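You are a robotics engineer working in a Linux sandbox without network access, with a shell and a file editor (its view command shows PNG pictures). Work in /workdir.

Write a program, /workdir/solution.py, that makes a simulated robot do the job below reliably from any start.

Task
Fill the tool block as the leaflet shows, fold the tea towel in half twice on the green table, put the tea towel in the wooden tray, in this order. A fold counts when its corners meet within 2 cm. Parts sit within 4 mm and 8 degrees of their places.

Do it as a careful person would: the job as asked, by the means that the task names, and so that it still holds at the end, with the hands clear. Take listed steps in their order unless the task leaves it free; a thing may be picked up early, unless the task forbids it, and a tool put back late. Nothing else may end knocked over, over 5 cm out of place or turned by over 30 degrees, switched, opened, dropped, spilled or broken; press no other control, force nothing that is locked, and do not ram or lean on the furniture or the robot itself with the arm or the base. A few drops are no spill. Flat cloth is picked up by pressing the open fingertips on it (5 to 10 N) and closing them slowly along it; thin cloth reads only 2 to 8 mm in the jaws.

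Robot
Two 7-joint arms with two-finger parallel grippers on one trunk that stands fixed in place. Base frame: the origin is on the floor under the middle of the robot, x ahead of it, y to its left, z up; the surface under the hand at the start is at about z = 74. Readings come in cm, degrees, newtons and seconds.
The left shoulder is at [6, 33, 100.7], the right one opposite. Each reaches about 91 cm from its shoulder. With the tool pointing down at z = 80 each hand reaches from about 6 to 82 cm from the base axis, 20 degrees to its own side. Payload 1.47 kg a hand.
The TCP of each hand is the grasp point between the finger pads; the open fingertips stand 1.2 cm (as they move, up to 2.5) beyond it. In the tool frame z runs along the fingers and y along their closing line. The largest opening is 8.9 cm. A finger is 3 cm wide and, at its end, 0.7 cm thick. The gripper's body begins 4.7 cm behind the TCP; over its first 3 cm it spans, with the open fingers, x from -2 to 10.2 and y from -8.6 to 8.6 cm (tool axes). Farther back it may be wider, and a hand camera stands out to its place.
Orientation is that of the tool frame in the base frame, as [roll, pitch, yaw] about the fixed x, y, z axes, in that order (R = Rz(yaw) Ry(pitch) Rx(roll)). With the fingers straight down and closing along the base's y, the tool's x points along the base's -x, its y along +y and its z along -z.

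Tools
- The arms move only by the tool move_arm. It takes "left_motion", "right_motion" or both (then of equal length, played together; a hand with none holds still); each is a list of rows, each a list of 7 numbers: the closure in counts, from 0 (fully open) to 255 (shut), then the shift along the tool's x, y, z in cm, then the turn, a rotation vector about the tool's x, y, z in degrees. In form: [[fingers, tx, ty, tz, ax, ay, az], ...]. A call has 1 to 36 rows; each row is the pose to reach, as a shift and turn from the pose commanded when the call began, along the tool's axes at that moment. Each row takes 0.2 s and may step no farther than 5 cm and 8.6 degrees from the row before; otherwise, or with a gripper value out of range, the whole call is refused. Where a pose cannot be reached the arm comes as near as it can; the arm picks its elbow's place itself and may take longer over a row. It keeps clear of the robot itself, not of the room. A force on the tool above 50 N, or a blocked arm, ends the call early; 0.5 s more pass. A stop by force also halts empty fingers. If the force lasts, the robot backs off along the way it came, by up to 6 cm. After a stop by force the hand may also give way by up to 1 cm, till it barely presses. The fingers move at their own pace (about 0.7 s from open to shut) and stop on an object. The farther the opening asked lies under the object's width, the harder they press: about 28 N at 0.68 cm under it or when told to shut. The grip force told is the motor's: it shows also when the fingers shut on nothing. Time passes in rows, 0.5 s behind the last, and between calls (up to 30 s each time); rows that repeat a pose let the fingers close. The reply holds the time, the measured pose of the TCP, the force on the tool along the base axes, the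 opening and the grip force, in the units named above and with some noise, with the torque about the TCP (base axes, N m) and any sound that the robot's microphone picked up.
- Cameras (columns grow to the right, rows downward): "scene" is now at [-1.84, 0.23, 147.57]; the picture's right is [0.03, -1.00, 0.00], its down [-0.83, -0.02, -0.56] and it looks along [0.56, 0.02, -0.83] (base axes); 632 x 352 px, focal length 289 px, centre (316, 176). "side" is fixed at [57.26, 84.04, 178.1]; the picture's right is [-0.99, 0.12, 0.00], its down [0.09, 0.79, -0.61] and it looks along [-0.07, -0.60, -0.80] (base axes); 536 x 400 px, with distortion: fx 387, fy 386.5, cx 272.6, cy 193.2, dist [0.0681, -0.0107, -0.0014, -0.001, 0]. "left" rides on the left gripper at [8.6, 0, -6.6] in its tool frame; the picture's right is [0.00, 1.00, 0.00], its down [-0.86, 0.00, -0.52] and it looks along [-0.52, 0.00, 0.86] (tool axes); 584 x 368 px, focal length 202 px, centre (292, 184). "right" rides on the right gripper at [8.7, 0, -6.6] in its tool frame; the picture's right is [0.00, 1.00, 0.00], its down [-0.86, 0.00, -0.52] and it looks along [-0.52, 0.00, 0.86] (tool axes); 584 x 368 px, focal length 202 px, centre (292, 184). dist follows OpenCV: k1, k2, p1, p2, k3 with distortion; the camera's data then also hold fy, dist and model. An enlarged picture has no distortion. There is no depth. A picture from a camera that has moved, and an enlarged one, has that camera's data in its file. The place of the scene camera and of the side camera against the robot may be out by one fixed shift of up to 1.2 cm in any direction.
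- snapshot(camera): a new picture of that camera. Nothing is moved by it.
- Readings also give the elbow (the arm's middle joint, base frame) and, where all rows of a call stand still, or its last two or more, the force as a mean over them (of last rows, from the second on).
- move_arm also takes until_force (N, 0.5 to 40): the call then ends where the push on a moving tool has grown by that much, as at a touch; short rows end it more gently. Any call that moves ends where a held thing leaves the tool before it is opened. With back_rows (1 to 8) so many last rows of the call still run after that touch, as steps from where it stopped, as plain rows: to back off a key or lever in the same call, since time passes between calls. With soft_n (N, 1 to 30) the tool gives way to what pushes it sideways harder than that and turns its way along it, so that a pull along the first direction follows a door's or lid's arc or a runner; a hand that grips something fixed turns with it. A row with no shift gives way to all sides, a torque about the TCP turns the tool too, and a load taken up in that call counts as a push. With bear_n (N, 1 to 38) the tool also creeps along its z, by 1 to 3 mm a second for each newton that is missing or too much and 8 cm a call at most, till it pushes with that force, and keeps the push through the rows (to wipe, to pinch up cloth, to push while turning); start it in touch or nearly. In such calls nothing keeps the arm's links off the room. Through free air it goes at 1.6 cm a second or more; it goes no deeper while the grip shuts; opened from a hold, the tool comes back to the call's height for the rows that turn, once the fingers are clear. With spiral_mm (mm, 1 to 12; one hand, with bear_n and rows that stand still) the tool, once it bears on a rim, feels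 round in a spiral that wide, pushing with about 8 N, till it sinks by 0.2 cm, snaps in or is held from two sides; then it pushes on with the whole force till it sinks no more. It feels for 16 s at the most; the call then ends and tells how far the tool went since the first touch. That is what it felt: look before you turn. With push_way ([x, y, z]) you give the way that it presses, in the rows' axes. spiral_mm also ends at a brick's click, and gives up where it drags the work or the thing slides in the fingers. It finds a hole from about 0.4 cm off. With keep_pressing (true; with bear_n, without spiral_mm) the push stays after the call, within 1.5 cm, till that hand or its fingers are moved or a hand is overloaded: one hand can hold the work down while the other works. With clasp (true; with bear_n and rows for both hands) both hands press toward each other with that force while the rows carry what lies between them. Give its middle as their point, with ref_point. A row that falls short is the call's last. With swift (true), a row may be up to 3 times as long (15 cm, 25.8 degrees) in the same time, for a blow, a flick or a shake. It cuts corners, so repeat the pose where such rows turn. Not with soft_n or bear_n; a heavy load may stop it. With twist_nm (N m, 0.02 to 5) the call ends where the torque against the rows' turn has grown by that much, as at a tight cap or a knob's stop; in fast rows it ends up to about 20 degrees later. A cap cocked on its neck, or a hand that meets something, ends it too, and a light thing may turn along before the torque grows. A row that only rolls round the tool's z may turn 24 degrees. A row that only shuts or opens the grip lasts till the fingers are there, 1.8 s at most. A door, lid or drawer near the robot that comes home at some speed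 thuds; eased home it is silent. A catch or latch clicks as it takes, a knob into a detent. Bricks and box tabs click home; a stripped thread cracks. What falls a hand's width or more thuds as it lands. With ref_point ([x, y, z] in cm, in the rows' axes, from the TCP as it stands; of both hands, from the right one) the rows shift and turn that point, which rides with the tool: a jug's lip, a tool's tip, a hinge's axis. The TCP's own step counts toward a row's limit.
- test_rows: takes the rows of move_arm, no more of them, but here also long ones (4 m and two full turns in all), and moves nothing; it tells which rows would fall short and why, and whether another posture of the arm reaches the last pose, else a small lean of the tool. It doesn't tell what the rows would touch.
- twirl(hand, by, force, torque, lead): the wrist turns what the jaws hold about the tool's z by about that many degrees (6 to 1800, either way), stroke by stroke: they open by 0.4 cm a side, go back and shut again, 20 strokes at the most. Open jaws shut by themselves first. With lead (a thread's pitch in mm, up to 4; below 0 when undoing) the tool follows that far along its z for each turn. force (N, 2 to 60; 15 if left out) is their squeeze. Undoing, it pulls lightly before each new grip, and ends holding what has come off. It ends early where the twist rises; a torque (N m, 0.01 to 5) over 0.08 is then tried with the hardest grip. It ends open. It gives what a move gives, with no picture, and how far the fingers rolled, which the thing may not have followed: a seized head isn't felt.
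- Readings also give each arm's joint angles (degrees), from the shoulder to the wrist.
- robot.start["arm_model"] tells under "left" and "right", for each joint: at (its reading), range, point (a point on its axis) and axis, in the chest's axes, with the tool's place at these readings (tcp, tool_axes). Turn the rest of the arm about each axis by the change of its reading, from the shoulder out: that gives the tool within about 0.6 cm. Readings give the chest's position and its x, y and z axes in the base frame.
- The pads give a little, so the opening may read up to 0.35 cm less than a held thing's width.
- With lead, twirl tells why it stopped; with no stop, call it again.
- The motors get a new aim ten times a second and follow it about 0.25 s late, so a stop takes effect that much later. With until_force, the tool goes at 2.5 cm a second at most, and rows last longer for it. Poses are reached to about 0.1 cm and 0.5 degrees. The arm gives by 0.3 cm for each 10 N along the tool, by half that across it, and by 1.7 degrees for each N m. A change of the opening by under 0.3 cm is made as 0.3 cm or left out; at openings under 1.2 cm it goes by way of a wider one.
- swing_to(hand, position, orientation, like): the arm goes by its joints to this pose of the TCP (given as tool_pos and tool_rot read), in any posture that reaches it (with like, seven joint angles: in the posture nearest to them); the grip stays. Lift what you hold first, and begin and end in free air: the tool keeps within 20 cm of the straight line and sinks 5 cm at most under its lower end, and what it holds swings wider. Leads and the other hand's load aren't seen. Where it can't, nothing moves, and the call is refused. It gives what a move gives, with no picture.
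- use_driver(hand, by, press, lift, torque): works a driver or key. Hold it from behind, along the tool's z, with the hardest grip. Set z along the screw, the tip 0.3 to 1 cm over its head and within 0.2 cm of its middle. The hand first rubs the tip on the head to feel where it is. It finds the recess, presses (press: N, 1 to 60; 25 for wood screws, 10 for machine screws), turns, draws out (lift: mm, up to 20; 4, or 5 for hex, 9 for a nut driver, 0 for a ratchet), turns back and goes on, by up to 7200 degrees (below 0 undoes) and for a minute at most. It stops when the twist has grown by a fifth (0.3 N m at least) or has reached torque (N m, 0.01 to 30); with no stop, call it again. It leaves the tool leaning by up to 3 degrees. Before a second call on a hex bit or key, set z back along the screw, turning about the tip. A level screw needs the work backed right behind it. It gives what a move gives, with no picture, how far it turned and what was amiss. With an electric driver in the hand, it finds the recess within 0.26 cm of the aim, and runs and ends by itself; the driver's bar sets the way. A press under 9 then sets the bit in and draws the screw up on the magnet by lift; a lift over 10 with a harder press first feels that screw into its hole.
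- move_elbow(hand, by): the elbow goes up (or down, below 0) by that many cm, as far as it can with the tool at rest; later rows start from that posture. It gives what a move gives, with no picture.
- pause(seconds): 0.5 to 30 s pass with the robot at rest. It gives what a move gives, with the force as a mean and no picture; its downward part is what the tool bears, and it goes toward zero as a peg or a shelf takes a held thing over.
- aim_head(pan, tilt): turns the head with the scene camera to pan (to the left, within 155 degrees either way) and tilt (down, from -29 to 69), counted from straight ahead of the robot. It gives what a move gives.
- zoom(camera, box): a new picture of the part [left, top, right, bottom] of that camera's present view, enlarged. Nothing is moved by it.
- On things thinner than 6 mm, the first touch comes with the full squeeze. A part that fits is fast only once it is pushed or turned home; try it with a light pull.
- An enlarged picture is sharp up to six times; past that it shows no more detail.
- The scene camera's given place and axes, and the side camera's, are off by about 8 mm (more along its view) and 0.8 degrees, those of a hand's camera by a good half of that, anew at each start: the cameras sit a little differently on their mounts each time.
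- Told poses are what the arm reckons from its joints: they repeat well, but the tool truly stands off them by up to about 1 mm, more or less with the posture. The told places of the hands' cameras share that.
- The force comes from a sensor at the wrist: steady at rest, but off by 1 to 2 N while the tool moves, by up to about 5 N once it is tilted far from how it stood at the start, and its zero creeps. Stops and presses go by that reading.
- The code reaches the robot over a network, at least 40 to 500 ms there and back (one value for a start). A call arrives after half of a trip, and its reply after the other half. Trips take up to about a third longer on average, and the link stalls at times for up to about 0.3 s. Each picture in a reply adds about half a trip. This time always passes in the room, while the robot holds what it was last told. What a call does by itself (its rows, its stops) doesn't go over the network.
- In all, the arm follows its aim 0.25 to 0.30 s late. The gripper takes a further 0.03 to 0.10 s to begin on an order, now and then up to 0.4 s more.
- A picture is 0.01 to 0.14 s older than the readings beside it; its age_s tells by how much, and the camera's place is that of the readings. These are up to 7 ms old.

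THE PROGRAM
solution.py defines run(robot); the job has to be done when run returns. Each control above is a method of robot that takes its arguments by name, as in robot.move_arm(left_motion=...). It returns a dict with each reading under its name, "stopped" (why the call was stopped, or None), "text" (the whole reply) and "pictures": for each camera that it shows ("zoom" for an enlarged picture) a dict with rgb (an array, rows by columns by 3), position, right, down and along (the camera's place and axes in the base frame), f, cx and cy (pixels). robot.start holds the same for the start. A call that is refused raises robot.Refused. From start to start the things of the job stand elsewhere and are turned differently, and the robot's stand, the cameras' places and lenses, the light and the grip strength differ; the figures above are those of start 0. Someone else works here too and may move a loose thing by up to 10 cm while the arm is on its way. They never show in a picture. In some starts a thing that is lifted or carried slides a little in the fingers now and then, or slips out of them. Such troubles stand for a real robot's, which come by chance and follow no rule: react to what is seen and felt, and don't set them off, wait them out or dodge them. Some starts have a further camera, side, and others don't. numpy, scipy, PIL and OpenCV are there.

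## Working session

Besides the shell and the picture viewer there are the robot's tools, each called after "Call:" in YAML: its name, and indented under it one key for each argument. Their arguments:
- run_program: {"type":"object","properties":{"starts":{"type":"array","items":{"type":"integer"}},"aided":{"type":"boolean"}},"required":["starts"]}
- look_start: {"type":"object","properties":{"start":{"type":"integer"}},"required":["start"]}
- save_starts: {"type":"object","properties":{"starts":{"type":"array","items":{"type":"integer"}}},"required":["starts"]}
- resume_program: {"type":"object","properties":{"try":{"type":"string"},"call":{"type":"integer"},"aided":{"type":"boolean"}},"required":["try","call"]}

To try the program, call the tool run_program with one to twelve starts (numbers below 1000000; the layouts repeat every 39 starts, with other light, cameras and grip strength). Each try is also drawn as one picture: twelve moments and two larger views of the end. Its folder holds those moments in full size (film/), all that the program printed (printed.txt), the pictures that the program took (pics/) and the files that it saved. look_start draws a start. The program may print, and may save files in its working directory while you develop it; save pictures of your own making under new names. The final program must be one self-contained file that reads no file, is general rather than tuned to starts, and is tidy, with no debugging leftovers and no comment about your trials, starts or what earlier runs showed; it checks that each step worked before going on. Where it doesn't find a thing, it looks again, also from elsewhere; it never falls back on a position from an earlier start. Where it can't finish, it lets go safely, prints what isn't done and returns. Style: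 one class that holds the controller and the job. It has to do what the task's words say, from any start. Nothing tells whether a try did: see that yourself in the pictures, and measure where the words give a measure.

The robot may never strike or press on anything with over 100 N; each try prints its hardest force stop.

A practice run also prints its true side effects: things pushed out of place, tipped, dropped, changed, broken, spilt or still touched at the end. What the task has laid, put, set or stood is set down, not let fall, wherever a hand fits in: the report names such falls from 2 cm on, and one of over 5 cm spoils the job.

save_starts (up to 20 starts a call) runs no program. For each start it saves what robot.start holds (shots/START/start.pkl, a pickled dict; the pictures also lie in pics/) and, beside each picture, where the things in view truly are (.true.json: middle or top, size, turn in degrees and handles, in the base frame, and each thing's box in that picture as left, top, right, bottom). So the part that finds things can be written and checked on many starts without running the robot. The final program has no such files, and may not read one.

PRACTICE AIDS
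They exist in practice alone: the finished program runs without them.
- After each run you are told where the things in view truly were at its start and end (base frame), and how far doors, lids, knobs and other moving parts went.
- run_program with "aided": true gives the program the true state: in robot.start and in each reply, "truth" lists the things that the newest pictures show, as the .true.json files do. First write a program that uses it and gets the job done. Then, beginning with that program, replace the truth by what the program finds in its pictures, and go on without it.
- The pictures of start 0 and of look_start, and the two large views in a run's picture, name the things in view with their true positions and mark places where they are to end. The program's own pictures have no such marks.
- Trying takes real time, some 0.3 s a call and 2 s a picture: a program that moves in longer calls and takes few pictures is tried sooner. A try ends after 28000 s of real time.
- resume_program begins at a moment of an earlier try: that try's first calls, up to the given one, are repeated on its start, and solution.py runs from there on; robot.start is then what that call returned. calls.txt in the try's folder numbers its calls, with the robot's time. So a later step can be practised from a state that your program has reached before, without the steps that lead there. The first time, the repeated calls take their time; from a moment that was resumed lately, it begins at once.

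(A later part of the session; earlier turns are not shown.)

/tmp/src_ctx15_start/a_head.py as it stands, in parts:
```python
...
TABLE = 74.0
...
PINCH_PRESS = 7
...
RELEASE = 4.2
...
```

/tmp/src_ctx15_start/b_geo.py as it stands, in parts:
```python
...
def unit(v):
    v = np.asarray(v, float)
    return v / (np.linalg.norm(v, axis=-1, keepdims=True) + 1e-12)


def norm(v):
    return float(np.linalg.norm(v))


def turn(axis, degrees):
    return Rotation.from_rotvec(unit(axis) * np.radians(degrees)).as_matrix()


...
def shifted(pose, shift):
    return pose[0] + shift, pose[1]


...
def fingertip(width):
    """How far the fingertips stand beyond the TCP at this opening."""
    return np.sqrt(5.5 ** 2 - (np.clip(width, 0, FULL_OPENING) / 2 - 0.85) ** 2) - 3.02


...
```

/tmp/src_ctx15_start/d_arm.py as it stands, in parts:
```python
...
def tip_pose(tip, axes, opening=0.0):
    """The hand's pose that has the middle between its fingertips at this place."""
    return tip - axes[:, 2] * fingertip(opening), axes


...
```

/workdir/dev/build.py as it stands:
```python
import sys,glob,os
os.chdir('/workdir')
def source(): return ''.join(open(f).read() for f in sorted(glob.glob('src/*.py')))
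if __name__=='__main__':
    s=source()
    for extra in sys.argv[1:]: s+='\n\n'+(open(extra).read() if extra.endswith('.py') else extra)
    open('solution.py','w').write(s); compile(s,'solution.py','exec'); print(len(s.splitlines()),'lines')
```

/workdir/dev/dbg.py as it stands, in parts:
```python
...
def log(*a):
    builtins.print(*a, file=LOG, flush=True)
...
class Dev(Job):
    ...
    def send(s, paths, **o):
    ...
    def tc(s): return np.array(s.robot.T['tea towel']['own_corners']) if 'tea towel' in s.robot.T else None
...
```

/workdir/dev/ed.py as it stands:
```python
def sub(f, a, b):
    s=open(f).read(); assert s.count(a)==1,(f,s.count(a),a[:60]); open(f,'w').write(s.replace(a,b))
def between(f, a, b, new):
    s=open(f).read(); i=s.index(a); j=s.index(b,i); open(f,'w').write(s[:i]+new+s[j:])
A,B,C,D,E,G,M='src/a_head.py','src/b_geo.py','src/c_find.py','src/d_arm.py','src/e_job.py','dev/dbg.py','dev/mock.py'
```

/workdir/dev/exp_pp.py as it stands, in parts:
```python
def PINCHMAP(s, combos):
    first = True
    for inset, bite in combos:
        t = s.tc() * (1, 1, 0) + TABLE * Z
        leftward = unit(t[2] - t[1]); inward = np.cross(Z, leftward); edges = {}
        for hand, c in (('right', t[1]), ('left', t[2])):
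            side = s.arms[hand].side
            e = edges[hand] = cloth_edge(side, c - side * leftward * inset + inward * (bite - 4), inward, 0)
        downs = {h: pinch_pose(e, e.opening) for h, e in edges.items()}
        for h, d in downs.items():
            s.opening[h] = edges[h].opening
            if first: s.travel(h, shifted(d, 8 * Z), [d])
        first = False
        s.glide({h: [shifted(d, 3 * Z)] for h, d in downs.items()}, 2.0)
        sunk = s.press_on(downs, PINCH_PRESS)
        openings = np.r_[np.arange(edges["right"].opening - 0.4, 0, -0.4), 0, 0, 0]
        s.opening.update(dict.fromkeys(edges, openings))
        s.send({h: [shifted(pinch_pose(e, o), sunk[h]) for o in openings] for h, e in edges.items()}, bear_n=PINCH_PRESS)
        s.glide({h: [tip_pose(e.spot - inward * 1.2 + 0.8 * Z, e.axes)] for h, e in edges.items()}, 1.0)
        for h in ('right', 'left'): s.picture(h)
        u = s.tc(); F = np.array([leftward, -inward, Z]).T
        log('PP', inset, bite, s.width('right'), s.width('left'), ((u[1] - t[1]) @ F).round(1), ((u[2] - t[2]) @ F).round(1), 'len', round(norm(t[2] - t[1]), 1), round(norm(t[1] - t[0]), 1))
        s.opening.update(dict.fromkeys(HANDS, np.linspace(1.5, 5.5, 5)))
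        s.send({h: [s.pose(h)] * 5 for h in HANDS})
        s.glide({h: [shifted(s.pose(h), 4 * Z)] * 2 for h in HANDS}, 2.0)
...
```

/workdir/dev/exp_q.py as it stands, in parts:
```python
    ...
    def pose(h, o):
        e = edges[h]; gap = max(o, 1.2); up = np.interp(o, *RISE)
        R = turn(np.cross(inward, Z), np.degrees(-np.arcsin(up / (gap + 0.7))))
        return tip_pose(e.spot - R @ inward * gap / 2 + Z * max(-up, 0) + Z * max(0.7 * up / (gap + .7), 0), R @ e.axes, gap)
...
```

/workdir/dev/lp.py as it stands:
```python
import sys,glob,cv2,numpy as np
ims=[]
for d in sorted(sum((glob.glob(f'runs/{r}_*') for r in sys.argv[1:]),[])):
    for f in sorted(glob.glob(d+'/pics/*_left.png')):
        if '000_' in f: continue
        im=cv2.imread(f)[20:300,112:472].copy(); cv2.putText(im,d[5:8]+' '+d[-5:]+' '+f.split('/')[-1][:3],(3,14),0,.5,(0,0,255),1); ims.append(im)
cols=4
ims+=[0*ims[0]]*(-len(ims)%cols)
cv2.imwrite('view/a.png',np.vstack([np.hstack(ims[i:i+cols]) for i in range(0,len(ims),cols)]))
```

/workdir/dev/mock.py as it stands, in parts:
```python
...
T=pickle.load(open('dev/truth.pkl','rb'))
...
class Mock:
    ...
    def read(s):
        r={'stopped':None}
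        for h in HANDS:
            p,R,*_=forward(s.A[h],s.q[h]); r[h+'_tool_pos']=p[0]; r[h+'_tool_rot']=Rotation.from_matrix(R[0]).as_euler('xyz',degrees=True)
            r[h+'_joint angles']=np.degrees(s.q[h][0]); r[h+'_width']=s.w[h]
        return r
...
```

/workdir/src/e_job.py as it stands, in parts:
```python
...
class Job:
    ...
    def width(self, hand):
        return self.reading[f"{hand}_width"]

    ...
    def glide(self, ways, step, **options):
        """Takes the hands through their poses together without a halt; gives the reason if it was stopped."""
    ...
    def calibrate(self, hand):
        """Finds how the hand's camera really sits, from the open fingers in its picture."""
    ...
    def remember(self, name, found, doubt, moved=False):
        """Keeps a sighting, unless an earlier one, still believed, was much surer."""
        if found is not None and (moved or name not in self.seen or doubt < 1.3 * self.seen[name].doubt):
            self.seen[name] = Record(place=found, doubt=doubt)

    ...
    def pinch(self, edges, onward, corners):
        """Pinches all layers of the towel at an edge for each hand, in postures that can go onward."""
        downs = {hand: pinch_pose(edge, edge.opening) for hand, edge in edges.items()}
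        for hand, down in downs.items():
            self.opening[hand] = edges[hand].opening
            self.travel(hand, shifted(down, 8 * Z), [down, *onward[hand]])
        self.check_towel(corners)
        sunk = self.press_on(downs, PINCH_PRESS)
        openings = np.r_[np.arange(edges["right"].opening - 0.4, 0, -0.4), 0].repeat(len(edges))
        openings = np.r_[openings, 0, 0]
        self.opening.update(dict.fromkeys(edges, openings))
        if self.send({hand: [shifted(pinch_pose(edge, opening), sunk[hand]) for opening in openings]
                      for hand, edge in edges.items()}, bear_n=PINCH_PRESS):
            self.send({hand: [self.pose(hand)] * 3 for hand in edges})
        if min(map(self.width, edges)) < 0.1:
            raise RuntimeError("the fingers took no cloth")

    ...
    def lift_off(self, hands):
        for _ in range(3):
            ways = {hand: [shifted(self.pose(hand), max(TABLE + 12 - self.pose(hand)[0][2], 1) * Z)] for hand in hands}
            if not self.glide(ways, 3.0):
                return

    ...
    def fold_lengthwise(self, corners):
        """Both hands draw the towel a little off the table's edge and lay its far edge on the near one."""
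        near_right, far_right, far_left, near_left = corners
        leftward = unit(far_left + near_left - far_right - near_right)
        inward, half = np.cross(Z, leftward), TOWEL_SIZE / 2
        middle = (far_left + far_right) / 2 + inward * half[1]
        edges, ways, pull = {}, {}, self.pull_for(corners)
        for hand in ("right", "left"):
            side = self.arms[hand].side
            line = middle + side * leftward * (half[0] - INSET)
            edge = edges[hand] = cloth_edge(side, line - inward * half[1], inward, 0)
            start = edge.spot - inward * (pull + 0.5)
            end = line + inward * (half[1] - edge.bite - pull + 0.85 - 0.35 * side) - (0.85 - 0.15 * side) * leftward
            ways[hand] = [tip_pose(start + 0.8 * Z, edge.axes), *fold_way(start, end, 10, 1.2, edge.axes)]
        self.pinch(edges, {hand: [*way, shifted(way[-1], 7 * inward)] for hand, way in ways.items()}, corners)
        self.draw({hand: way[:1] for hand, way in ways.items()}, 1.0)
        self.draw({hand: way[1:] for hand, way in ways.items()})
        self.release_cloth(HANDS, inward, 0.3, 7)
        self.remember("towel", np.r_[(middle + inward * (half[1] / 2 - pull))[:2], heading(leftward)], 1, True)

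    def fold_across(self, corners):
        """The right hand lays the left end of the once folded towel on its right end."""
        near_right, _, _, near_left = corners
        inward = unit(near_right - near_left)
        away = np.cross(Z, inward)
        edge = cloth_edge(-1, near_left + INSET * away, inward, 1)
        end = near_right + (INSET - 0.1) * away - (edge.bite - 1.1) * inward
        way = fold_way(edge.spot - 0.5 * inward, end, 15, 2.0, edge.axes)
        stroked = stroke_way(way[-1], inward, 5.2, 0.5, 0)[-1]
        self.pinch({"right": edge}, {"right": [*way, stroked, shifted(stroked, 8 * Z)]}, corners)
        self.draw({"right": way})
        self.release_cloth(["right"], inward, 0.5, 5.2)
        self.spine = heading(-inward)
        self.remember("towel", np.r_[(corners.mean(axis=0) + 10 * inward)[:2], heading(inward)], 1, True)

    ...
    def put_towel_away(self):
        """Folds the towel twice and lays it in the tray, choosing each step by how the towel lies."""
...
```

Call:
resume_program:
  try: "097_start27334"
  call: 11
  aided: true

```text
start 27334: the program ran to its end; ended at 27 s after 5 calls; force stops 0; side effects: tea towel is still touched; picture: runs/099_start27334/film.png
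truly, at the start (base frame, cm): tool block middle [65.9, 32.2, 76.0], turned 109.0 degrees; little spade middle [46.3, 25.1, 74.7], turned 178.0 degrees; little rake middle [36.3, 31.2, 74.7], turned 174.0 degrees; little tamper middle [50.6, 27.9, 74.7], turned 176.0 degrees; little brush middle [40.8, 24.5, 74.7], turned 178.0 degrees; little dibber middle [54.3, 28.2, 74.7], turned 178.0 degrees; gravel vial middle [76.1, 5.0, 77.0], turned -73.0 degrees; sand vial middle [83.4, -3.8, 77.0], turned -116.0 degrees; charcoal vial middle [70.3, 3.6, 77.0], turned 59.0 degrees; chalk vial middle [73.9, -19.2, 77.0], turned -122.0 degrees; bark vial middle [63.3, 13.9, 77.0], turned 174.0 degrees; tea towel middle [49.7, -8.4, 74.1], its own corners [[34.8, -28.9, 74.1], [63.0, -29.1, 74.1], [63.9, 11.2, 74.1], [35.7, 11.4, 74.1]], 100% lying open; green table top [71.5, -5.0, 74.0], turned 90.0 degrees; wooden tray top [56.6, -45.0, 74.5], turned 93.0 degrees
truly, at the end (base frame, cm): tool block middle [65.9, 32.2, 76.0], turned 109.0 degrees; little spade middle [46.3, 25.1, 74.7], turned 178.0 degrees; little rake middle [36.3, 31.2, 74.7], turned 174.0 degrees; little tamper middle [50.6, 27.9, 74.7], turned 176.0 degrees; little brush middle [40.8, 24.5, 74.7], turned 178.0 degrees; little dibber middle [54.3, 28.2, 74.7], turned 178.0 degrees; gravel vial middle [76.1, 5.0, 77.0], turned -73.0 degrees; sand vial middle [83.4, -3.8, 77.0], turned -116.0 degrees; charcoal vial middle [70.3, 3.6, 77.0], turned 59.0 degrees; chalk vial middle [73.9, -19.2, 77.0], turned -122.0 degrees; bark vial middle [63.3, 13.9, 77.0], turned 174.0 degrees; tea towel middle [50.2, -8.4, 74.2], its own corners [[35.8, -28.9, 74.1], [62.7, -27.2, 74.2], [62.5, 9.4, 76.2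], [36.6, 11.4, 74.1]], 93% lying open; green table top [71.5, -5.0, 74.0], turned 90.0 degrees; wooden tray top [56.6, -45.0, 74.5], turned 93.0 degrees; wooden tray middle [56.6, -45.0, 75.4], turned -87.0 degrees; tool block leaflet middle [90.5, 25.9, 87.3], turned -88.0 degrees
```

```bash
cd /workdir && python dev/build.py dev/dbg.py dev/exp_q.py 'LEAD,STEP,RISE=0,.4,([0,5],[-.2,-.2])' dev/resume.py
```

```text
2307 lines
```

Call:
resume_program:
  try: "097_start27334"
  call: 11
  aided: true

```text
start 27334: the program ran to its end; ended at 26 s after 5 calls; force stops 0; side effects: tea towel is still touched; picture: runs/100_start27334/film.png
truly, at the start (base frame, cm): tool block middle [65.9, 32.2, 76.0], turned 109.0 degrees; little spade middle [46.3, 25.1, 74.7], turned 178.0 degrees; little rake middle [36.3, 31.2, 74.7], turned 174.0 degrees; little tamper middle [50.6, 27.9, 74.7], turned 176.0 degrees; little brush middle [40.8, 24.5, 74.7], turned 178.0 degrees; little dibber middle [54.3, 28.2, 74.7], turned 178.0 degrees; gravel vial middle [76.1, 5.0, 77.0], turned -73.0 degrees; sand vial middle [83.4, -3.8, 77.0], turned -116.0 degrees; charcoal vial middle [70.3, 3.6, 77.0], turned 59.0 degrees; chalk vial middle [73.9, -19.2, 77.0], turned -122.0 degrees; bark vial middle [63.3, 13.9, 77.0], turned 174.0 degrees; tea towel middle [49.7, -8.4, 74.1], its own corners [[34.8, -28.9, 74.1], [63.0, -29.1, 74.1], [63.9, 11.2, 74.1], [35.7, 11.4, 74.1]], 100% lying open; green table top [71.5, -5.0, 74.0], turned 90.0 degrees; wooden tray top [56.6, -45.0, 74.5], turned 93.0 degrees
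truly, at the end (base frame, cm): tool block middle [65.9, 32.2, 76.0], turned 109.0 degrees; little spade middle [46.3, 25.1, 74.7], turned 178.0 degrees; little rake middle [36.3, 31.2, 74.7], turned 174.0 degrees; little tamper middle [50.6, 27.9, 74.7], turned 176.0 degrees; little brush middle [40.8, 24.5, 74.7], turned 178.0 degrees; little dibber middle [54.3, 28.2, 74.7], turned 178.0 degrees; gravel vial middle [76.1, 5.0, 77.0], turned -73.0 degrees; sand vial middle [83.4, -3.8, 77.0], turned -116.0 degrees; charcoal vial middle [70.3, 3.6, 77.0], turned 59.0 degrees; chalk vial middle [73.9, -19.2, 77.0], turned -122.0 degrees; bark vial middle [63.3, 13.9, 77.0], turned 174.0 degrees; tea towel middle [50.3, -8.4, 74.2], its own corners [[35.7, -28.9, 74.1], [62.7, -27.7, 74.9], [63.4, 10.1, 74.6], [36.7, 11.4, 74.1]], 95% lying open; green table top [71.5, -5.0, 74.0], turned 90.0 degrees; wooden tray top [56.6, -45.0, 74.5], turned 93.0 degrees; wooden tray middle [56.6, -45.0, 75.4], turned -87.0 degrees; tool block leaflet middle [90.5, 25.9, 87.3], turned -88.0 degrees
```

```bash
cd /workdir && python dev/build.py dev/dbg.py dev/exp_q.py 'LEAD,STEP,RISE=0,.4,([0,5],[0,0])' dev/resume.py
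```

```text
2307 lines
```

Call:
resume_program:
  try: "097_start27334"
  call: 11
  aided: true

```text
start 27334: the program ran to its end; ended at 32 s after 5 calls; force stops 0; side effects: tea towel is still touched; picture: runs/101_start27334/film.png
truly, at the start (base frame, cm): tool block middle [65.9, 32.2, 76.0], turned 109.0 degrees; little spade middle [46.3, 25.1, 74.7], turned 178.0 degrees; little rake middle [36.3, 31.2, 74.7], turned 174.0 degrees; little tamper middle [50.6, 27.9, 74.7], turned 176.0 degrees; little brush middle [40.8, 24.5, 74.7], turned 178.0 degrees; little dibber middle [54.3, 28.2, 74.7], turned 178.0 degrees; gravel vial middle [76.1, 5.0, 77.0], turned -73.0 degrees; sand vial middle [83.4, -3.8, 77.0], turned -116.0 degrees; charcoal vial middle [70.3, 3.6, 77.0], turned 59.0 degrees; chalk vial middle [73.9, -19.2, 77.0], turned -122.0 degrees; bark vial middle [63.3, 13.9, 77.0], turned 174.0 degrees; tea towel middle [49.7, -8.4, 74.1], its own corners [[34.8, -28.9, 74.1], [63.0, -29.1, 74.1], [63.9, 11.2, 74.1], [35.7, 11.4, 74.1]], 100% lying open; green table top [71.5, -5.0, 74.0], turned 90.0 degrees; wooden tray top [56.6, -45.0, 74.5], turned 93.0 degrees
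truly, at the end (base frame, cm): tool block middle [65.9, 32.2, 76.0], turned 109.0 degrees; little spade middle [46.3, 25.1, 74.7], turned 178.0 degrees; little rake middle [36.3, 31.2, 74.7], turned 174.0 degrees; little tamper middle [50.6, 27.9, 74.7], turned 176.0 degrees; little brush middle [40.8, 24.5, 74.7], turned 178.0 degrees; little dibber middle [54.3, 28.2, 74.7], turned 178.0 degrees; gravel vial middle [76.1, 5.0, 77.0], turned -73.0 degrees; sand vial middle [83.4, -3.8, 77.0], turned -116.0 degrees; charcoal vial middle [70.3, 3.6, 77.0], turned 59.0 degrees; chalk vial middle [73.9, -19.2, 77.0], turned -122.0 degrees; bark vial middle [63.3, 13.9, 77.0], turned 174.0 degrees; tea towel middle [50.2, -8.4, 74.2], its own corners [[35.6, -28.8, 74.1], [62.6, -27.7, 74.5], [63.4, 10.3, 74.5], [36.6, 11.5, 74.1]], 94% lying open; green table top [71.5, -5.0, 74.0], turned 90.0 degrees; wooden tray top [56.6, -45.0, 74.5], turned 93.0 degrees; wooden tray middle [56.6, -45.0, 75.4], turned -87.0 degrees; tool block leaflet middle [90.5, 25.9, 87.3], turned -88.0 degrees
```

```bash
cd /workdir && grep -h -v END runs/{098,099,100,101}_*/log.txt; python dev/lp.py 098 099 100 101
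```

```text
PQ 13 0.4 ([0, 5], [0, 0]) [0.25, 0.25] [ 1.4 -0.3  0.4] [-0.8 -0.4  0.3] f [0.1, -0.5] [-0.4, 0.2] grip 26.3
PQ 0 0.4 ([0, 1.5, 2.5, 3.6], [0, 0.5, 0.7, 0]) [0.25, 0.25] [ 1.9 -0.3  0.1] [-1.7 -1.4  2.1] f [-0.3, 0.8] [-1.7, 2.2] grip 21.5
PQ 0 0.4 ([0, 5], [-0.2, -0.2]) [0.25, 0.25] [ 1.4 -0.3  0.8] [-1.  -0.5  0.5] f [1.6, 0.4] [-0.2, 0.2] grip 26.3
PQ 0 0.4 ([0, 5], [0, 0]) [0.25, 0.25] [ 1.4 -0.4  0.4] [-0.8 -0.5  0.4] f [0.1, 0.2] [-0.7, 0.7] grip 28.2
```

View /workdir/view/a.png

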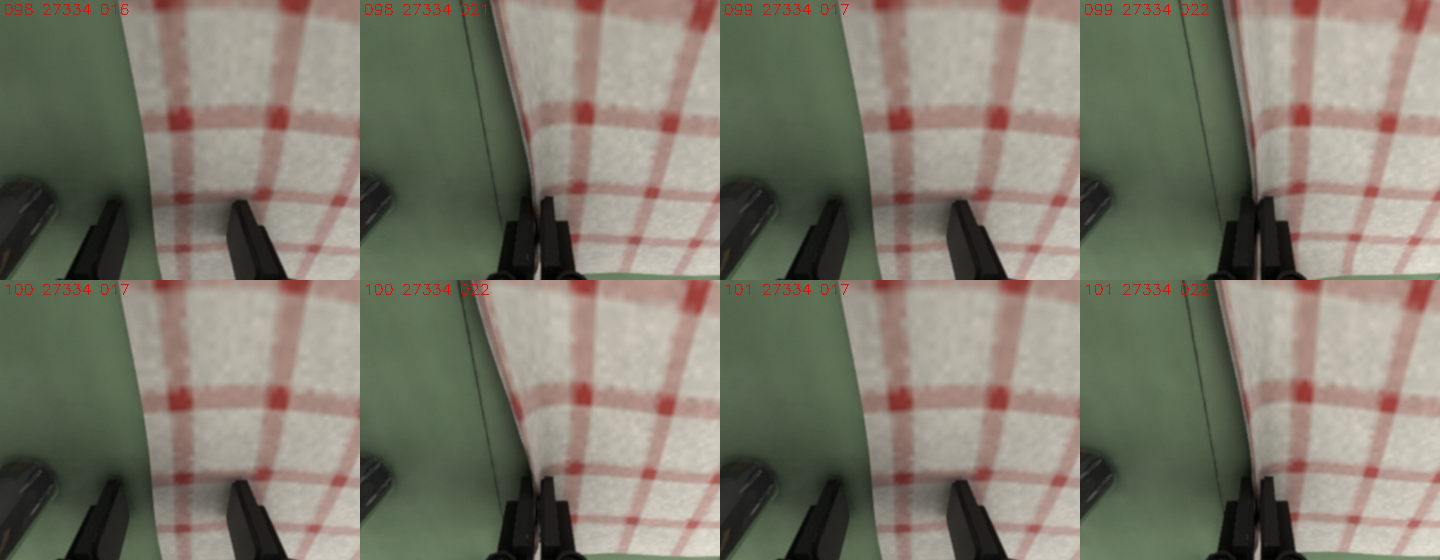

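```bash
cd /workdir && python - <<'EOF'
exec(open('dev/ed.py').read())
between(E,'''        openings = np.r_[np.arange(edges["right"].opening - 0.4, 0, -0.4), 0].repeat''','''        self.opening.update(dict.fromkeys(edges, openings))''','''        openings = np.r_[np.arange(edges["right"].opening - 0.4, 0, -0.4), 0, 0, 0]
''')
sub(E,'pull + 0.85 - 0.35 * side) - (0.85 - 0.15 * side) * leftward','pull + 0.95 - 0.15 * side) - (0.65 - 0.15 * side) * leftward')
sub(E,'(edge.bite - 1.1) * inward','(edge.bite - 0.75) * inward')
EOF
sed -n 64,76p runs/096_start27341/calls.txt; grep " pinch" runs/096_start27343/log.txt runs/096_start27350/log.txt runs/096_start27320/log.txt
cat > dev/exp_s.py <<'EOF'
def MAIN(s):
    h = 'right'; t = s.tc(); W = s.robot.T['wooden tray_top']
    y = s.pose(h)[1][:, 1] * (1, 1, 0); inward = unit(y * np.sign(y @ (t[0] - s.pose(h)[0])))
    F = np.array([np.cross(inward, Z), -inward, Z]).T
    def state(tag, pic=False):
        t = s.tc(); tip = (s.pose(h)[0] + s.pose(h)[1][:, 2] * fingertip(s.width(h)) - t[0] * (1, 1, 0) - TABLE * Z) @ F
        log(f"{tag:7} w {s.width(h):.1f} tip", tip.round(1), 'f', s.reading['right_ft_force'], 'c', *[((q - t[0]) @ F).round(1) for q in t[1:]], f"MAX {max(norm(a - b) for a in t for b in t):.2f} top {s.robot.T['tea towel']['top_z'] - TABLE:.1f} c0", ((t[0] - W['top']) @ F).round(1))
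        if pic: s.robot.snapshot(camera=h)
    s.opening[h] = 0.0
    VARIANT(s, h, inward, state)
def wipe(z, stops, back=0, w=0.0):
    def variant(s, h, inward, state):
        state('start'); ax = s.pose(h)[1]; tip = (s.pose(h)[0] + ax[:, 2] * fingertip(s.width(h))) * (1, 1, 0) + TABLE * Z
        s.opening[h] = np.linspace(1.5, RELEASE, 5); s.send({h: [s.pose(h)] * 5}); state('open')
        s.glide({h: [shifted(s.pose(h), 5 * Z)]}, 3); state('lift', 1)
        s.opening[h] = w
        s.glide({h: [tip_pose(tip + stops[0] * inward + 6 * Z, ax, w), tip_pose(tip + stops[0] * inward + z * Z, ax, w)]}, 1); state('down')
        for a in stops[1:]:
            s.glide({h: [tip_pose(tip + a * inward + z * Z, ax, w)]}, 0.7); state('wipe')
        s.lift_off([h]); state('lift', 1)
    return variant
EOF
python dev/build.py dev/dbg.py dev/exp_s.py 'VARIANT=wipe(2.0,(1,2,3,4,5,6,8,10))' dev/resume.py
```

```text
64 158.7 s snapshot
65 160.6 s move_arm
66 162.8 s move_arm
67 176.2 s move_arm
68 178.4 s move_arm
69 178.6 s snapshot
70 183.9 s move_arm
71 186.7 s move_arm
72 188.3 s move_arm
73 189.6 s move_arm
74 192.2 s move_arm
75 192.5 s snapshot
76 197.3 s move_arm
runs/096_start27343/log.txt:[14 p4 t31]  pinch [] [0.28, 0.25]
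runs/096_start27343/log.txt:[28 p6 t74]  pinch [] [0.68]
runs/096_start27343/log.txt:[63 p12 t172]  pinch [] [0.85]
runs/096_start27350/log.txt:[18 p4 t40]  pinch [] [0.25, 0.25]
runs/096_start27350/log.txt:[32 p6 t73]  pinch [] [0.65]
runs/096_start27350/log.txt:[67 p12 t151]  pinch [] [0.72]
runs/096_start27320/log.txt:[14 p4 t26]  pinch [] [0.24, 0.24]
runs/096_start27320/log.txt:[30 p6 t69]  pinch [] [0.76]
runs/096_start27320/log.txt:[67 p12 t153]  pinch [] [0.64]
2307 lines
```

Call:
resume_program:
  try: "096_start27341"
  call: 70
  aided: true

```text
start 27341: the program ran to its end; ended at 203 s after 15 calls; force stops 0; side effects: none; picture: runs/102_start27341/film.png
truly, at the start (base frame, cm): tool block middle [65.3, 22.3, 76.0], turned 103.0 degrees; little spade middle [45.7, 26.6, 74.7], turned -180.0 degrees; little rake middle [35.3, 26.4, 74.7], turned -177.0 degrees; little tamper middle [50.3, 22.1, 74.7], turned -178.0 degrees; little brush middle [41.5, 24.7, 74.7], turned 180.0 degrees; little dibber middle [54.3, 25.5, 74.7], turned 178.0 degrees; gravel vial middle [78.7, -5.7, 77.0], turned 32.0 degrees; sand vial middle [69.5, 1.7, 77.0], turned -156.0 degrees; charcoal vial middle [82.8, -12.8, 77.0], turned 34.0 degrees; chalk vial middle [68.8, -6.5, 77.0], turned -101.0 degrees; bark vial middle [73.6, -11.4, 77.0], turned -171.0 degrees; tea towel middle [50.3, -14.3, 74.1], its own corners [[35.9, -35.0, 74.1], [64.0, -34.7, 74.1], [64.1, 5.6, 74.1], [36.0, 5.3, 74.1]], 100% lying open; green table top [71.5, -10.0, 74.0], turned 90.0 degrees; wooden tray top [59.2, -47.8, 74.5], turned 91.0 degrees; wooden tray middle [59.2, -47.8, 75.4], turned -89.0 degrees
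truly, at the end (base frame, cm): tool block middle [65.3, 22.3, 76.0], turned 103.0 degrees; little spade middle [45.7, 26.6, 74.7], turned -180.0 degrees; little rake middle [35.3, 26.4, 74.7], turned -177.0 degrees; little tamper middle [50.3, 22.1, 74.7], turned -178.0 degrees; little brush middle [41.5, 24.7, 74.7], turned 180.0 degrees; little dibber middle [54.3, 25.5, 74.7], turned 178.0 degrees; gravel vial middle [78.7, -5.7, 77.0], turned 32.0 degrees; sand vial middle [69.5, 1.7, 77.0], turned -156.0 degrees; charcoal vial middle [82.8, -12.8, 77.0], turned 34.0 degrees; chalk vial middle [68.8, -6.5, 77.0], turned -101.0 degrees; bark vial middle [73.6, -11.4, 77.0], turned -171.0 degrees; tea towel middle [58.6, -47.8, 75.1], its own corners [[65.7, -38.1, 74.6], [65.3, -38.2, 74.8], [65.5, -38.0, 74.9], [65.1, -40.2, 76.0]], 25% lying open; green table top [71.5, -10.0, 74.0], turned 90.0 degrees; wooden tray top [59.2, -48.1, 74.5], turned 179.0 degrees; wooden tray middle [59.2, -48.1, 75.4], turned -1.0 degrees; folded yellow t-shirt middle [56.5, 66.8, 77.1], turned -89.0 degrees
```

```bash
cd /workdir && cat runs/102_*/log.txt; ls runs/102_*/pics | tail -5
```

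```text
start   w 0.7 tip [-5.9 17.8  2.4] f [-0.2, -0.1, -0.1] c [-0.4  0.1  0.2] [-0.3 -0.1  0.3] [-0.7  2.1  1.4] MAX 2.65 top 4.3 c0 [ 5.9 -9.4  0.1]
open    w 4.2 tip [-5.9 17.8  2.5] f [-0.4, -0.2, 0.0] c [-0.4  0.1  0.2] [-0.3 -0.1  0.3] [-0.6  2.   1.4] MAX 2.54 top 3.2 c0 [ 5.9 -9.4  0.1]
lift    w 4.2 tip [-6.  17.8  7.5] f [-0.4, -0.4, 0.0] c [-0.4  0.1  0.2] [-0.3 -0.1  0.3] [-0.6  2.   1.4] MAX 2.54 top 3.2 c0 [ 5.9 -9.4  0.1]
down    w 0.0 tip [-5.9 16.8  2. ] f [-0.3, -0.4, 0.1] c [-0.4  0.1  0.2] [-0.3 -0.1  0.3] [-0.6  2.   1.4] MAX 2.54 top 3.2 c0 [ 5.9 -9.4  0.1]
wipe    w 0.0 tip [-5.9 15.8  2.1] f [-0.2, -0.5, -0.2] c [-0.4  0.1  0.2] [-0.3 -0.1  0.3] [-0.6  2.   1.4] MAX 2.54 top 3.2 c0 [ 5.9 -9.4  0.1]
wipe    w 0.0 tip [-5.9 14.7  1.9] f [-0.5, -0.3, -0.1] c [-0.4  0.1  0.2] [-0.3 -0.1  0.3] [-0.6  2.   1.4] MAX 2.54 top 3.1 c0 [ 5.9 -9.4  0.1]
wipe    w 0.0 tip [-6.  13.9  2. ] f [-0.3, -0.5, -0.1] c [-0.4  0.1  0.2] [-0.3 -0.1  0.3] [-0.6  2.   1.4] MAX 2.54 top 3.2 c0 [ 5.9 -9.4  0.1]
wipe    w 0.0 tip [-6.  12.7  1.9] f [-0.7, -0.5, -0.1] c [-0.4  0.1  0.2] [-0.3 -0.1  0.3] [-0.6  2.   1.4] MAX 2.54 top 3.8 c0 [ 5.9 -9.4  0.1]
wipe    w 0.0 tip [-5.8 11.9  2. ] f [-0.3, -0.4, 0.1] c [-0.4  0.1  0.2] [-0.2 -0.1  0.3] [-0.5  2.   1.4] MAX 2.51 top 4.3 c0 [ 5.8 -9.6  0.1]
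wipe    w 0.0 tip [-5.9 10.7  2. ] f [-0.7, -0.2, 1.1] c [-0.4  0.1  0.2] [-0.2 -0.1  0.3] [-0.5  2.1  1.4] MAX 2.59 top 5.0 c0 [  5.9 -10.3   0.1]
wipe    w 0.0 tip [-6.   8.7  1.9] f [0.0, -0.6, 0.2] c [-0.4  0.1  0.2] [-0.2 -0.1  0.3] [-0.5  2.1  1.4] MAX 2.59 top 5.4 c0 [  5.9 -10.3   0.1]
lift    w 0.0 tip [-6.   8.7  9.6] f [-0.3, 0.0, -0.1] c [-0.4  0.1  0.2] [-0.2 -0.1  0.3] [-0.5  2.1  1.4] MAX 2.59 top 3.7 c0 [  5.9 -10.3   0.1]
[13 p2 t202] END real 63 cpu 1
095_right.png
099_right.json
099_right.png
110_right.json
110_right.png
```

```bash
cd /workdir && cat > dev/exp_u.py <<'EOF'
class Dev(Dev):
    tag = None
    def state(s, tag):
        t = s.tc(); p, R = s.pose('right'); tip = p + R[:, 2] * fingertip(s.width('right'))
        F = turn(Z, s.spine + 90) * (-1, -1, 1)
        log(f"   {tag:6} w {s.width('right'):.2f} tip {((tip - t[0]) @ F + .1 * Z).round(1)}", *[((q - t[0]) @ F).round(1) for q in t[1:]], f"MAX {max(norm(a - b) for a in t for b in t):.2f} z0 {t[0][2] - TABLE:.1f} top {s.robot.T['tea towel']['top_z'] - TABLE:.1f}")
    def send(s, paths, **o):
        r = super().send(paths, **o)
        if s.tag: s.state(s.tag)
        return r
    def press_on(s, *a):
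        r = super().press_on(*a); s.tag = 'press'; s.state('press'); s.tag = 'pinch'; return r
    def draw(s, ways, step=1.5):
        s.tag = 'draw'
        if not FINE: return super().draw(ways, step)
        for pose in ways['right']: super().draw({'right': [pose]}, step)
    def release_cloth(s, *a):
        s.tag = None; super().release_cloth(*a); s.state('end'); s.robot.snapshot(camera='right'); raise KeyboardInterrupt
FINE = False
def MAIN(s):
    s.calibrate('right')
    t = s.robot.T; tb = t['green table_top']['top']; W = t['wooden tray_top']
    s.remember('near edge', tb[0] - 39, .1); s.remember('right edge', tb[1] - 59, .1)
    s.remember('tray', np.array([*W['top'][:2], W['yaw'] + 90]), 100)
    s.remember('towel', np.array([*t['tea towel']['centre'][:2], 90]), 100)
    s.spine = -90
    try: s.put_towel_away()
    except KeyboardInterrupt: pass
EOF
python dev/build.py dev/dbg.py dev/exp_u.py FINE=True dev/resume.py; sed -n 58,63p runs/096_start27341/calls.txt
```

```text
2314 lines
58 148.1 s move_arm
59 149.8 s move_arm
60 151.2 s move_arm
61 155.4 s move_arm
62 155.6 s snapshot
63 158.5 s move_arm
```

Call:
resume_program:
  try: "096_start27341"
  call: 62
  aided: true

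```text
start 27341: the program ran to its end; ended at 188 s after 20 calls; force stops 0; side effects: none; picture: runs/103_start27341/film.png
truly, at the start (base frame, cm): tool block middle [65.3, 22.3, 76.0], turned 103.0 degrees; little spade middle [45.7, 26.6, 74.7], turned -180.0 degrees; little rake middle [35.3, 26.4, 74.7], turned -177.0 degrees; little tamper middle [50.3, 22.1, 74.7], turned -178.0 degrees; little brush middle [41.5, 24.7, 74.7], turned 180.0 degrees; little dibber middle [54.3, 25.5, 74.7], turned 178.0 degrees; gravel vial middle [78.7, -5.7, 77.0], turned 32.0 degrees; sand vial middle [69.5, 1.7, 77.0], turned -156.0 degrees; charcoal vial middle [82.8, -12.8, 77.0], turned 34.0 degrees; chalk vial middle [68.8, -6.5, 77.0], turned -101.0 degrees; bark vial middle [73.6, -11.4, 77.0], turned -171.0 degrees; tea towel middle [50.3, -14.3, 74.1], its own corners [[35.9, -35.0, 74.1], [64.0, -34.7, 74.1], [64.1, 5.6, 74.1], [36.0, 5.3, 74.1]], 100% lying open; green table top [71.5, -10.0, 74.0], turned 90.0 degrees; wooden tray top [59.2, -47.8, 74.5], turned 91.0 degrees; wooden tray middle [59.2, -47.8, 75.4], turned -89.0 degrees
truly, at the end (base frame, cm): tool block middle [65.3, 22.3, 76.0], turned 103.0 degrees; little spade middle [45.7, 26.6, 74.7], turned -180.0 degrees; little rake middle [35.3, 26.4, 74.7], turned -177.0 degrees; little tamper middle [50.3, 22.1, 74.7], turned -178.0 degrees; little brush middle [41.5, 24.7, 74.7], turned 180.0 degrees; little dibber middle [54.3, 25.5, 74.7], turned 178.0 degrees; gravel vial middle [78.7, -5.7, 77.0], turned 32.0 degrees; sand vial middle [69.5, 1.7, 77.0], turned -156.0 degrees; charcoal vial middle [82.8, -12.8, 77.0], turned 34.0 degrees; chalk vial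 middle [68.8, -6.5, 77.0], turned -101.0 degrees; bark vial middle [73.6, -11.4, 77.0], turned -171.0 degrees; tea towel middle [58.7, -48.9, 75.0], its own corners [[65.8, -39.1, 74.6], [65.4, -39.3, 74.8], [65.6, -39.1, 74.9], [65.2, -41.5, 76.0]], 26% lying open; green table top [71.5, -10.0, 74.0], turned 90.0 degrees; wooden tray top [59.2, -48.1, 74.5], turned 179.0 degrees; wooden tray middle [59.2, -48.1, 75.4], turned -1.0 degrees; folded yellow t-shirt middle [56.5, 66.8, 77.1], turned -89.0 degrees
```

```bash
cd /workdir && cut -c1-170 runs/103_*/log.txt
```

```text
[5 p2 t162] towel folds 2 sides [15.  20.8 14.  20.5] miss [0.41 0.28 0.2 ] [-0.43 -0.68  0.3 ] [0.22 0.49 1.3 ] MAX 1.67 top 2.3 tray err [ 0.2 -0.2  0. ] off [-28.8  -0
   press  w 4.49 tip [ 6.2 18.8  0.3] [0.4 0.3 0.2] [-0.4 -0.7  0.3] [0.2 0.5 1.3] MAX 1.67 z0 0.1 top 2.6
   pinch  w 0.55 tip [ 6.  17.   0.2] [0.4 0.3 0.2] [-0.3 -0.6  0.3] [0.2 2.1 1.3] MAX 2.91 z0 0.1 top 3.4
[10 p3 t173]  pinch [] [0.55]
   draw   w 0.48 tip [ 6.6 16.7  2.6] [0.3 0.2 0.2] [-0.3 -0.4  0.3] [0.2 2.3 1.4] MAX 2.94 z0 0.1 top 4.3
   draw   w 0.48 tip [ 6.2 15.6  5.4] [0.4 0.2 0.2] [-0.3 -0.4  0.3] [0.2 2.3 1.5] MAX 2.98 z0 0.1 top 7.2
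   draw   w 0.48 tip [ 7.2 14.8  5.5] [0.4 0.1 0.2] [ 0.1 -0.1  0.3] [0.7 1.4 2.2] MAX 2.68 z0 0.1 top 7.3
   draw   w 0.48 tip [ 7.1 16.4  3.5] [0.4 0.1 0.2] [ 0.2 -0.   0.3] [0.7 2.4 1.4] MAX 2.84 z0 0.6 top 5.8
   draw   w 0.48 tip [ 7.1 17.   2. ] [0.4 0.2 0.2] [ 0.2 -0.   0.3] [0.7 2.4 1.4] MAX 2.84 z0 0.6 top 4.5
   end    w 4.20 tip [ 7.1 17.   9.2] [0.4 0.2 0.2] [ 0.2 -0.   0.3] [0.7 2.4 1.4] MAX 2.84 z0 0.6 top 3.3
[19 p5 t188] END real 111 cpu 2
```

```bash
cd /workdir && cat >> dev/exp_u.py <<'EOF'
BITE, STEP, OFF, RISE, PRESS = 3.0, 0.42, 0, None, 7
_cloth_edge, _pinch_pose = cloth_edge, pinch_pose
def cloth_edge(side, point, inward, folds):
    global PINCHES, PINCH_PRESS
    PINCHES = (*PINCHES[:2], Record(bite=BITE, step=STEP)); PINCH_PRESS = PRESS
    log('VAR', BITE, STEP, OFF, RISE, PRESS)
    return _cloth_edge(side, point - OFF * X, inward, folds)
def pinch_pose(edge, opening):
    if RISE is None: return _pinch_pose(edge, opening)
    gap = max(opening, 1.2); up = np.interp(opening, *RISE)
    R = turn(np.cross(edge.inward, Z), np.degrees(-np.clip(np.arcsin(np.clip(up / (gap + 0.7), -1, 1)), -.26, .45)))
    inner = edge.spot + 0.7 * edge.inward * (up < 0) + edge.step * Z
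    return tip_pose(inner - R @ edge.inward * (gap / 2 + 0.7 * (up < 0)), R @ edge.axes, gap)
EOF
python dev/build.py dev/dbg.py dev/exp_u.py 'BITE=2.0' dev/resume.py
```

```text
2327 lines
```

Call:
resume_program:
  try: "096_start27341"
  call: 62
  aided: true

```text
start 27341: the program ran to its end; ended at 189 s after 17 calls; force stops 0; side effects: none; picture: runs/104_start27341/film.png
truly, at the start (base frame, cm): tool block middle [65.3, 22.3, 76.0], turned 103.0 degrees; little spade middle [45.7, 26.6, 74.7], turned -180.0 degrees; little rake middle [35.3, 26.4, 74.7], turned -177.0 degrees; little tamper middle [50.3, 22.1, 74.7], turned -178.0 degrees; little brush middle [41.5, 24.7, 74.7], turned 180.0 degrees; little dibber middle [54.3, 25.5, 74.7], turned 178.0 degrees; gravel vial middle [78.7, -5.7, 77.0], turned 32.0 degrees; sand vial middle [69.5, 1.7, 77.0], turned -156.0 degrees; charcoal vial middle [82.8, -12.8, 77.0], turned 34.0 degrees; chalk vial middle [68.8, -6.5, 77.0], turned -101.0 degrees; bark vial middle [73.6, -11.4, 77.0], turned -171.0 degrees; tea towel middle [50.3, -14.3, 74.1], its own corners [[35.9, -35.0, 74.1], [64.0, -34.7, 74.1], [64.1, 5.6, 74.1], [36.0, 5.3, 74.1]], 100% lying open; green table top [71.5, -10.0, 74.0], turned 90.0 degrees; wooden tray top [59.2, -47.8, 74.5], turned 91.0 degrees; wooden tray middle [59.2, -47.8, 75.4], turned -89.0 degrees
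truly, at the end (base frame, cm): tool block middle [65.3, 22.3, 76.0], turned 103.0 degrees; little spade middle [45.7, 26.6, 74.7], turned -180.0 degrees; little rake middle [35.3, 26.4, 74.7], turned -177.0 degrees; little tamper middle [50.3, 22.1, 74.7], turned -178.0 degrees; little brush middle [41.5, 24.7, 74.7], turned 180.0 degrees; little dibber middle [54.3, 25.5, 74.7], turned 178.0 degrees; gravel vial middle [78.7, -5.7, 77.0], turned 32.0 degrees; sand vial middle [69.5, 1.7, 77.0], turned -156.0 degrees; charcoal vial middle [82.8, -12.8, 77.0], turned 34.0 degrees; chalk vial middle [68.8, -6.5, 77.0], turned -101.0 degrees; bark vial middle [73.6, -11.4, 77.0], turned -171.0 degrees; tea towel middle [59.8, -49.6, 75.0], its own corners [[67.6, -41.1, 74.6], [67.2, -41.3, 74.8], [68.2, -40.6, 74.9], [67.4, -41.3, 75.8]], 28% lying open; green table top [71.5, -10.0, 74.0], turned 90.0 degrees; wooden tray top [59.2, -48.1, 74.5], turned 179.0 degrees; wooden tray middle [59.2, -48.1, 75.4], turned -1.0 degrees; folded yellow t-shirt middle [56.5, 66.8, 77.1], turned -89.0 degrees
```

```bash
cd /workdir && python dev/build.py dev/dbg.py dev/exp_u.py 'RISE=([0,1.2,2.0,3.0],[0,.3,.4,-.42])' dev/resume.py
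```

```text
2327 lines
```

Call:
resume_program:
  try: "096_start27341"
  call: 62
  aided: true

```text
start 27341: the program ran to its end; ended at 185 s after 17 calls; force stops 0; side effects: none; picture: runs/105_start27341/film.png
truly, at the start (base frame, cm): tool block middle [65.3, 22.3, 76.0], turned 103.0 degrees; little spade middle [45.7, 26.6, 74.7], turned -180.0 degrees; little rake middle [35.3, 26.4, 74.7], turned -177.0 degrees; little tamper middle [50.3, 22.1, 74.7], turned -178.0 degrees; little brush middle [41.5, 24.7, 74.7], turned 180.0 degrees; little dibber middle [54.3, 25.5, 74.7], turned 178.0 degrees; gravel vial middle [78.7, -5.7, 77.0], turned 32.0 degrees; sand vial middle [69.5, 1.7, 77.0], turned -156.0 degrees; charcoal vial middle [82.8, -12.8, 77.0], turned 34.0 degrees; chalk vial middle [68.8, -6.5, 77.0], turned -101.0 degrees; bark vial middle [73.6, -11.4, 77.0], turned -171.0 degrees; tea towel middle [50.3, -14.3, 74.1], its own corners [[35.9, -35.0, 74.1], [64.0, -34.7, 74.1], [64.1, 5.6, 74.1], [36.0, 5.3, 74.1]], 100% lying open; green table top [71.5, -10.0, 74.0], turned 90.0 degrees; wooden tray top [59.2, -47.8, 74.5], turned 91.0 degrees; wooden tray middle [59.2, -47.8, 75.4], turned -89.0 degrees
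truly, at the end (base frame, cm): tool block middle [65.3, 22.3, 76.0], turned 103.0 degrees; little spade middle [45.7, 26.6, 74.7], turned -180.0 degrees; little rake middle [35.3, 26.4, 74.7], turned -177.0 degrees; little tamper middle [50.3, 22.1, 74.7], turned -178.0 degrees; little brush middle [41.5, 24.7, 74.7], turned 180.0 degrees; little dibber middle [54.3, 25.5, 74.7], turned 178.0 degrees; gravel vial middle [78.7, -5.7, 77.0], turned 32.0 degrees; sand vial middle [69.5, 1.7, 77.0], turned -156.0 degrees; charcoal vial middle [82.8, -12.8, 77.0], turned 34.0 degrees; chalk vial middle [68.8, -6.5, 77.0], turned -101.0 degrees; bark vial middle [73.6, -11.4, 77.0], turned -171.0 degrees; tea towel middle [58.5, -48.1, 75.0], its own corners [[66.2, -38.7, 74.6], [65.8, -38.8, 74.8], [65.8, -38.6, 74.9], [65.1, -40.8, 75.9]], 27% lying open; green table top [71.5, -10.0, 74.0], turned 90.0 degrees; wooden tray top [59.2, -48.1, 74.5], turned 179.0 degrees; wooden tray middle [59.2, -48.1, 75.4], turned -1.0 degrees; folded yellow t-shirt middle [56.5, 66.8, 77.1], turned -89.0 degrees
```

```bash
cd /workdir && python dev/build.py dev/dbg.py dev/exp_u.py 'OFF=3' dev/resume.py
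```

```text
2327 lines
```

Call:
resume_program:
  try: "096_start27341"
  call: 62
  aided: true

```text
start 27341: the program ran to its end; ended at 185 s after 17 calls; force stops 0; side effects: none; picture: runs/106_start27341/film.png
truly, at the start (base frame, cm): tool block middle [65.3, 22.3, 76.0], turned 103.0 degrees; little spade middle [45.7, 26.6, 74.7], turned -180.0 degrees; little rake middle [35.3, 26.4, 74.7], turned -177.0 degrees; little tamper middle [50.3, 22.1, 74.7], turned -178.0 degrees; little brush middle [41.5, 24.7, 74.7], turned 180.0 degrees; little dibber middle [54.3, 25.5, 74.7], turned 178.0 degrees; gravel vial middle [78.7, -5.7, 77.0], turned 32.0 degrees; sand vial middle [69.5, 1.7, 77.0], turned -156.0 degrees; charcoal vial middle [82.8, -12.8, 77.0], turned 34.0 degrees; chalk vial middle [68.8, -6.5, 77.0], turned -101.0 degrees; bark vial middle [73.6, -11.4, 77.0], turned -171.0 degrees; tea towel middle [50.3, -14.3, 74.1], its own corners [[35.9, -35.0, 74.1], [64.0, -34.7, 74.1], [64.1, 5.6, 74.1], [36.0, 5.3, 74.1]], 100% lying open; green table top [71.5, -10.0, 74.0], turned 90.0 degrees; wooden tray top [59.2, -47.8, 74.5], turned 91.0 degrees; wooden tray middle [59.2, -47.8, 75.4], turned -89.0 degrees
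truly, at the end (base frame, cm): tool block middle [65.3, 22.3, 76.0], turned 103.0 degrees; little spade middle [45.7, 26.6, 74.7], turned -180.0 degrees; little rake middle [35.3, 26.4, 74.7], turned -177.0 degrees; little tamper middle [50.3, 22.1, 74.7], turned -178.0 degrees; little brush middle [41.5, 24.7, 74.7], turned 180.0 degrees; little dibber middle [54.3, 25.5, 74.7], turned 178.0 degrees; gravel vial middle [78.7, -5.7, 77.0], turned 32.0 degrees; sand vial middle [69.5, 1.7, 77.0], turned -156.0 degrees; charcoal vial middle [82.8, -12.8, 77.0], turned 34.0 degrees; chalk vial middle [68.8, -6.5, 77.0], turned -101.0 degrees; bark vial middle [73.6, -11.4, 77.0], turned -171.0 degrees; tea towel middle [58.1, -48.9, 75.0], its own corners [[65.2, -39.2, 74.6], [64.8, -39.4, 74.8], [65.1, -39.1, 74.9], [64.3, -40.3, 75.9]], 27% lying open; green table top [71.5, -10.0, 74.0], turned 90.0 degrees; wooden tray top [59.2, -48.1, 74.5], turned 179.0 degrees; wooden tray middle [59.2, -48.1, 75.4], turned -1.0 degrees; folded yellow t-shirt middle [56.5, 66.8, 77.1], turned -89.0 degrees
```

```bash
cd /workdir && python dev/build.py dev/dbg.py dev/exp_u.py 'BITE=4.2' dev/resume.py
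```

```text
2327 lines
```

Call:
resume_program:
  try: "096_start27341"
  call: 62
  aided: true

```text
start 27341: the program ran to its end; ended at 186 s after 17 calls; force stops 0; side effects: none; picture: runs/107_start27341/film.png
truly, at the start (base frame, cm): tool block middle [65.3, 22.3, 76.0], turned 103.0 degrees; little spade middle [45.7, 26.6, 74.7], turned -180.0 degrees; little rake middle [35.3, 26.4, 74.7], turned -177.0 degrees; little tamper middle [50.3, 22.1, 74.7], turned -178.0 degrees; little brush middle [41.5, 24.7, 74.7], turned 180.0 degrees; little dibber middle [54.3, 25.5, 74.7], turned 178.0 degrees; gravel vial middle [78.7, -5.7, 77.0], turned 32.0 degrees; sand vial middle [69.5, 1.7, 77.0], turned -156.0 degrees; charcoal vial middle [82.8, -12.8, 77.0], turned 34.0 degrees; chalk vial middle [68.8, -6.5, 77.0], turned -101.0 degrees; bark vial middle [73.6, -11.4, 77.0], turned -171.0 degrees; tea towel middle [50.3, -14.3, 74.1], its own corners [[35.9, -35.0, 74.1], [64.0, -34.7, 74.1], [64.1, 5.6, 74.1], [36.0, 5.3, 74.1]], 100% lying open; green table top [71.5, -10.0, 74.0], turned 90.0 degrees; wooden tray top [59.2, -47.8, 74.5], turned 91.0 degrees; wooden tray middle [59.2, -47.8, 75.4], turned -89.0 degrees
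truly, at the end (base frame, cm): tool block middle [65.3, 22.3, 76.0], turned 103.0 degrees; little spade middle [45.7, 26.6, 74.7], turned -180.0 degrees; little rake middle [35.3, 26.4, 74.7], turned -177.0 degrees; little tamper middle [50.3, 22.1, 74.7], turned -178.0 degrees; little brush middle [41.5, 24.7, 74.7], turned 180.0 degrees; little dibber middle [54.3, 25.5, 74.7], turned 178.0 degrees; gravel vial middle [78.7, -5.7, 77.0], turned 32.0 degrees; sand vial middle [69.5, 1.7, 77.0], turned -156.0 degrees; charcoal vial middle [82.8, -12.8, 77.0], turned 34.0 degrees; chalk vial middle [68.8, -6.5, 77.0], turned -101.0 degrees; bark vial middle [73.6, -11.4, 77.0], turned -171.0 degrees; tea towel middle [58.7, -47.1, 75.0], its own corners [[64.8, -36.7, 74.6], [64.3, -36.9, 74.8], [64.7, -36.5, 74.9], [65.3, -39.2, 75.9]], 28% lying open; green table top [71.5, -10.0, 74.0], turned 90.0 degrees; wooden tray top [59.2, -48.1, 74.5], turned 179.0 degrees; wooden tray middle [59.2, -48.1, 75.4], turned -1.0 degrees; folded yellow t-shirt middle [56.5, 66.8, 77.1], turned -89.0 degrees
```

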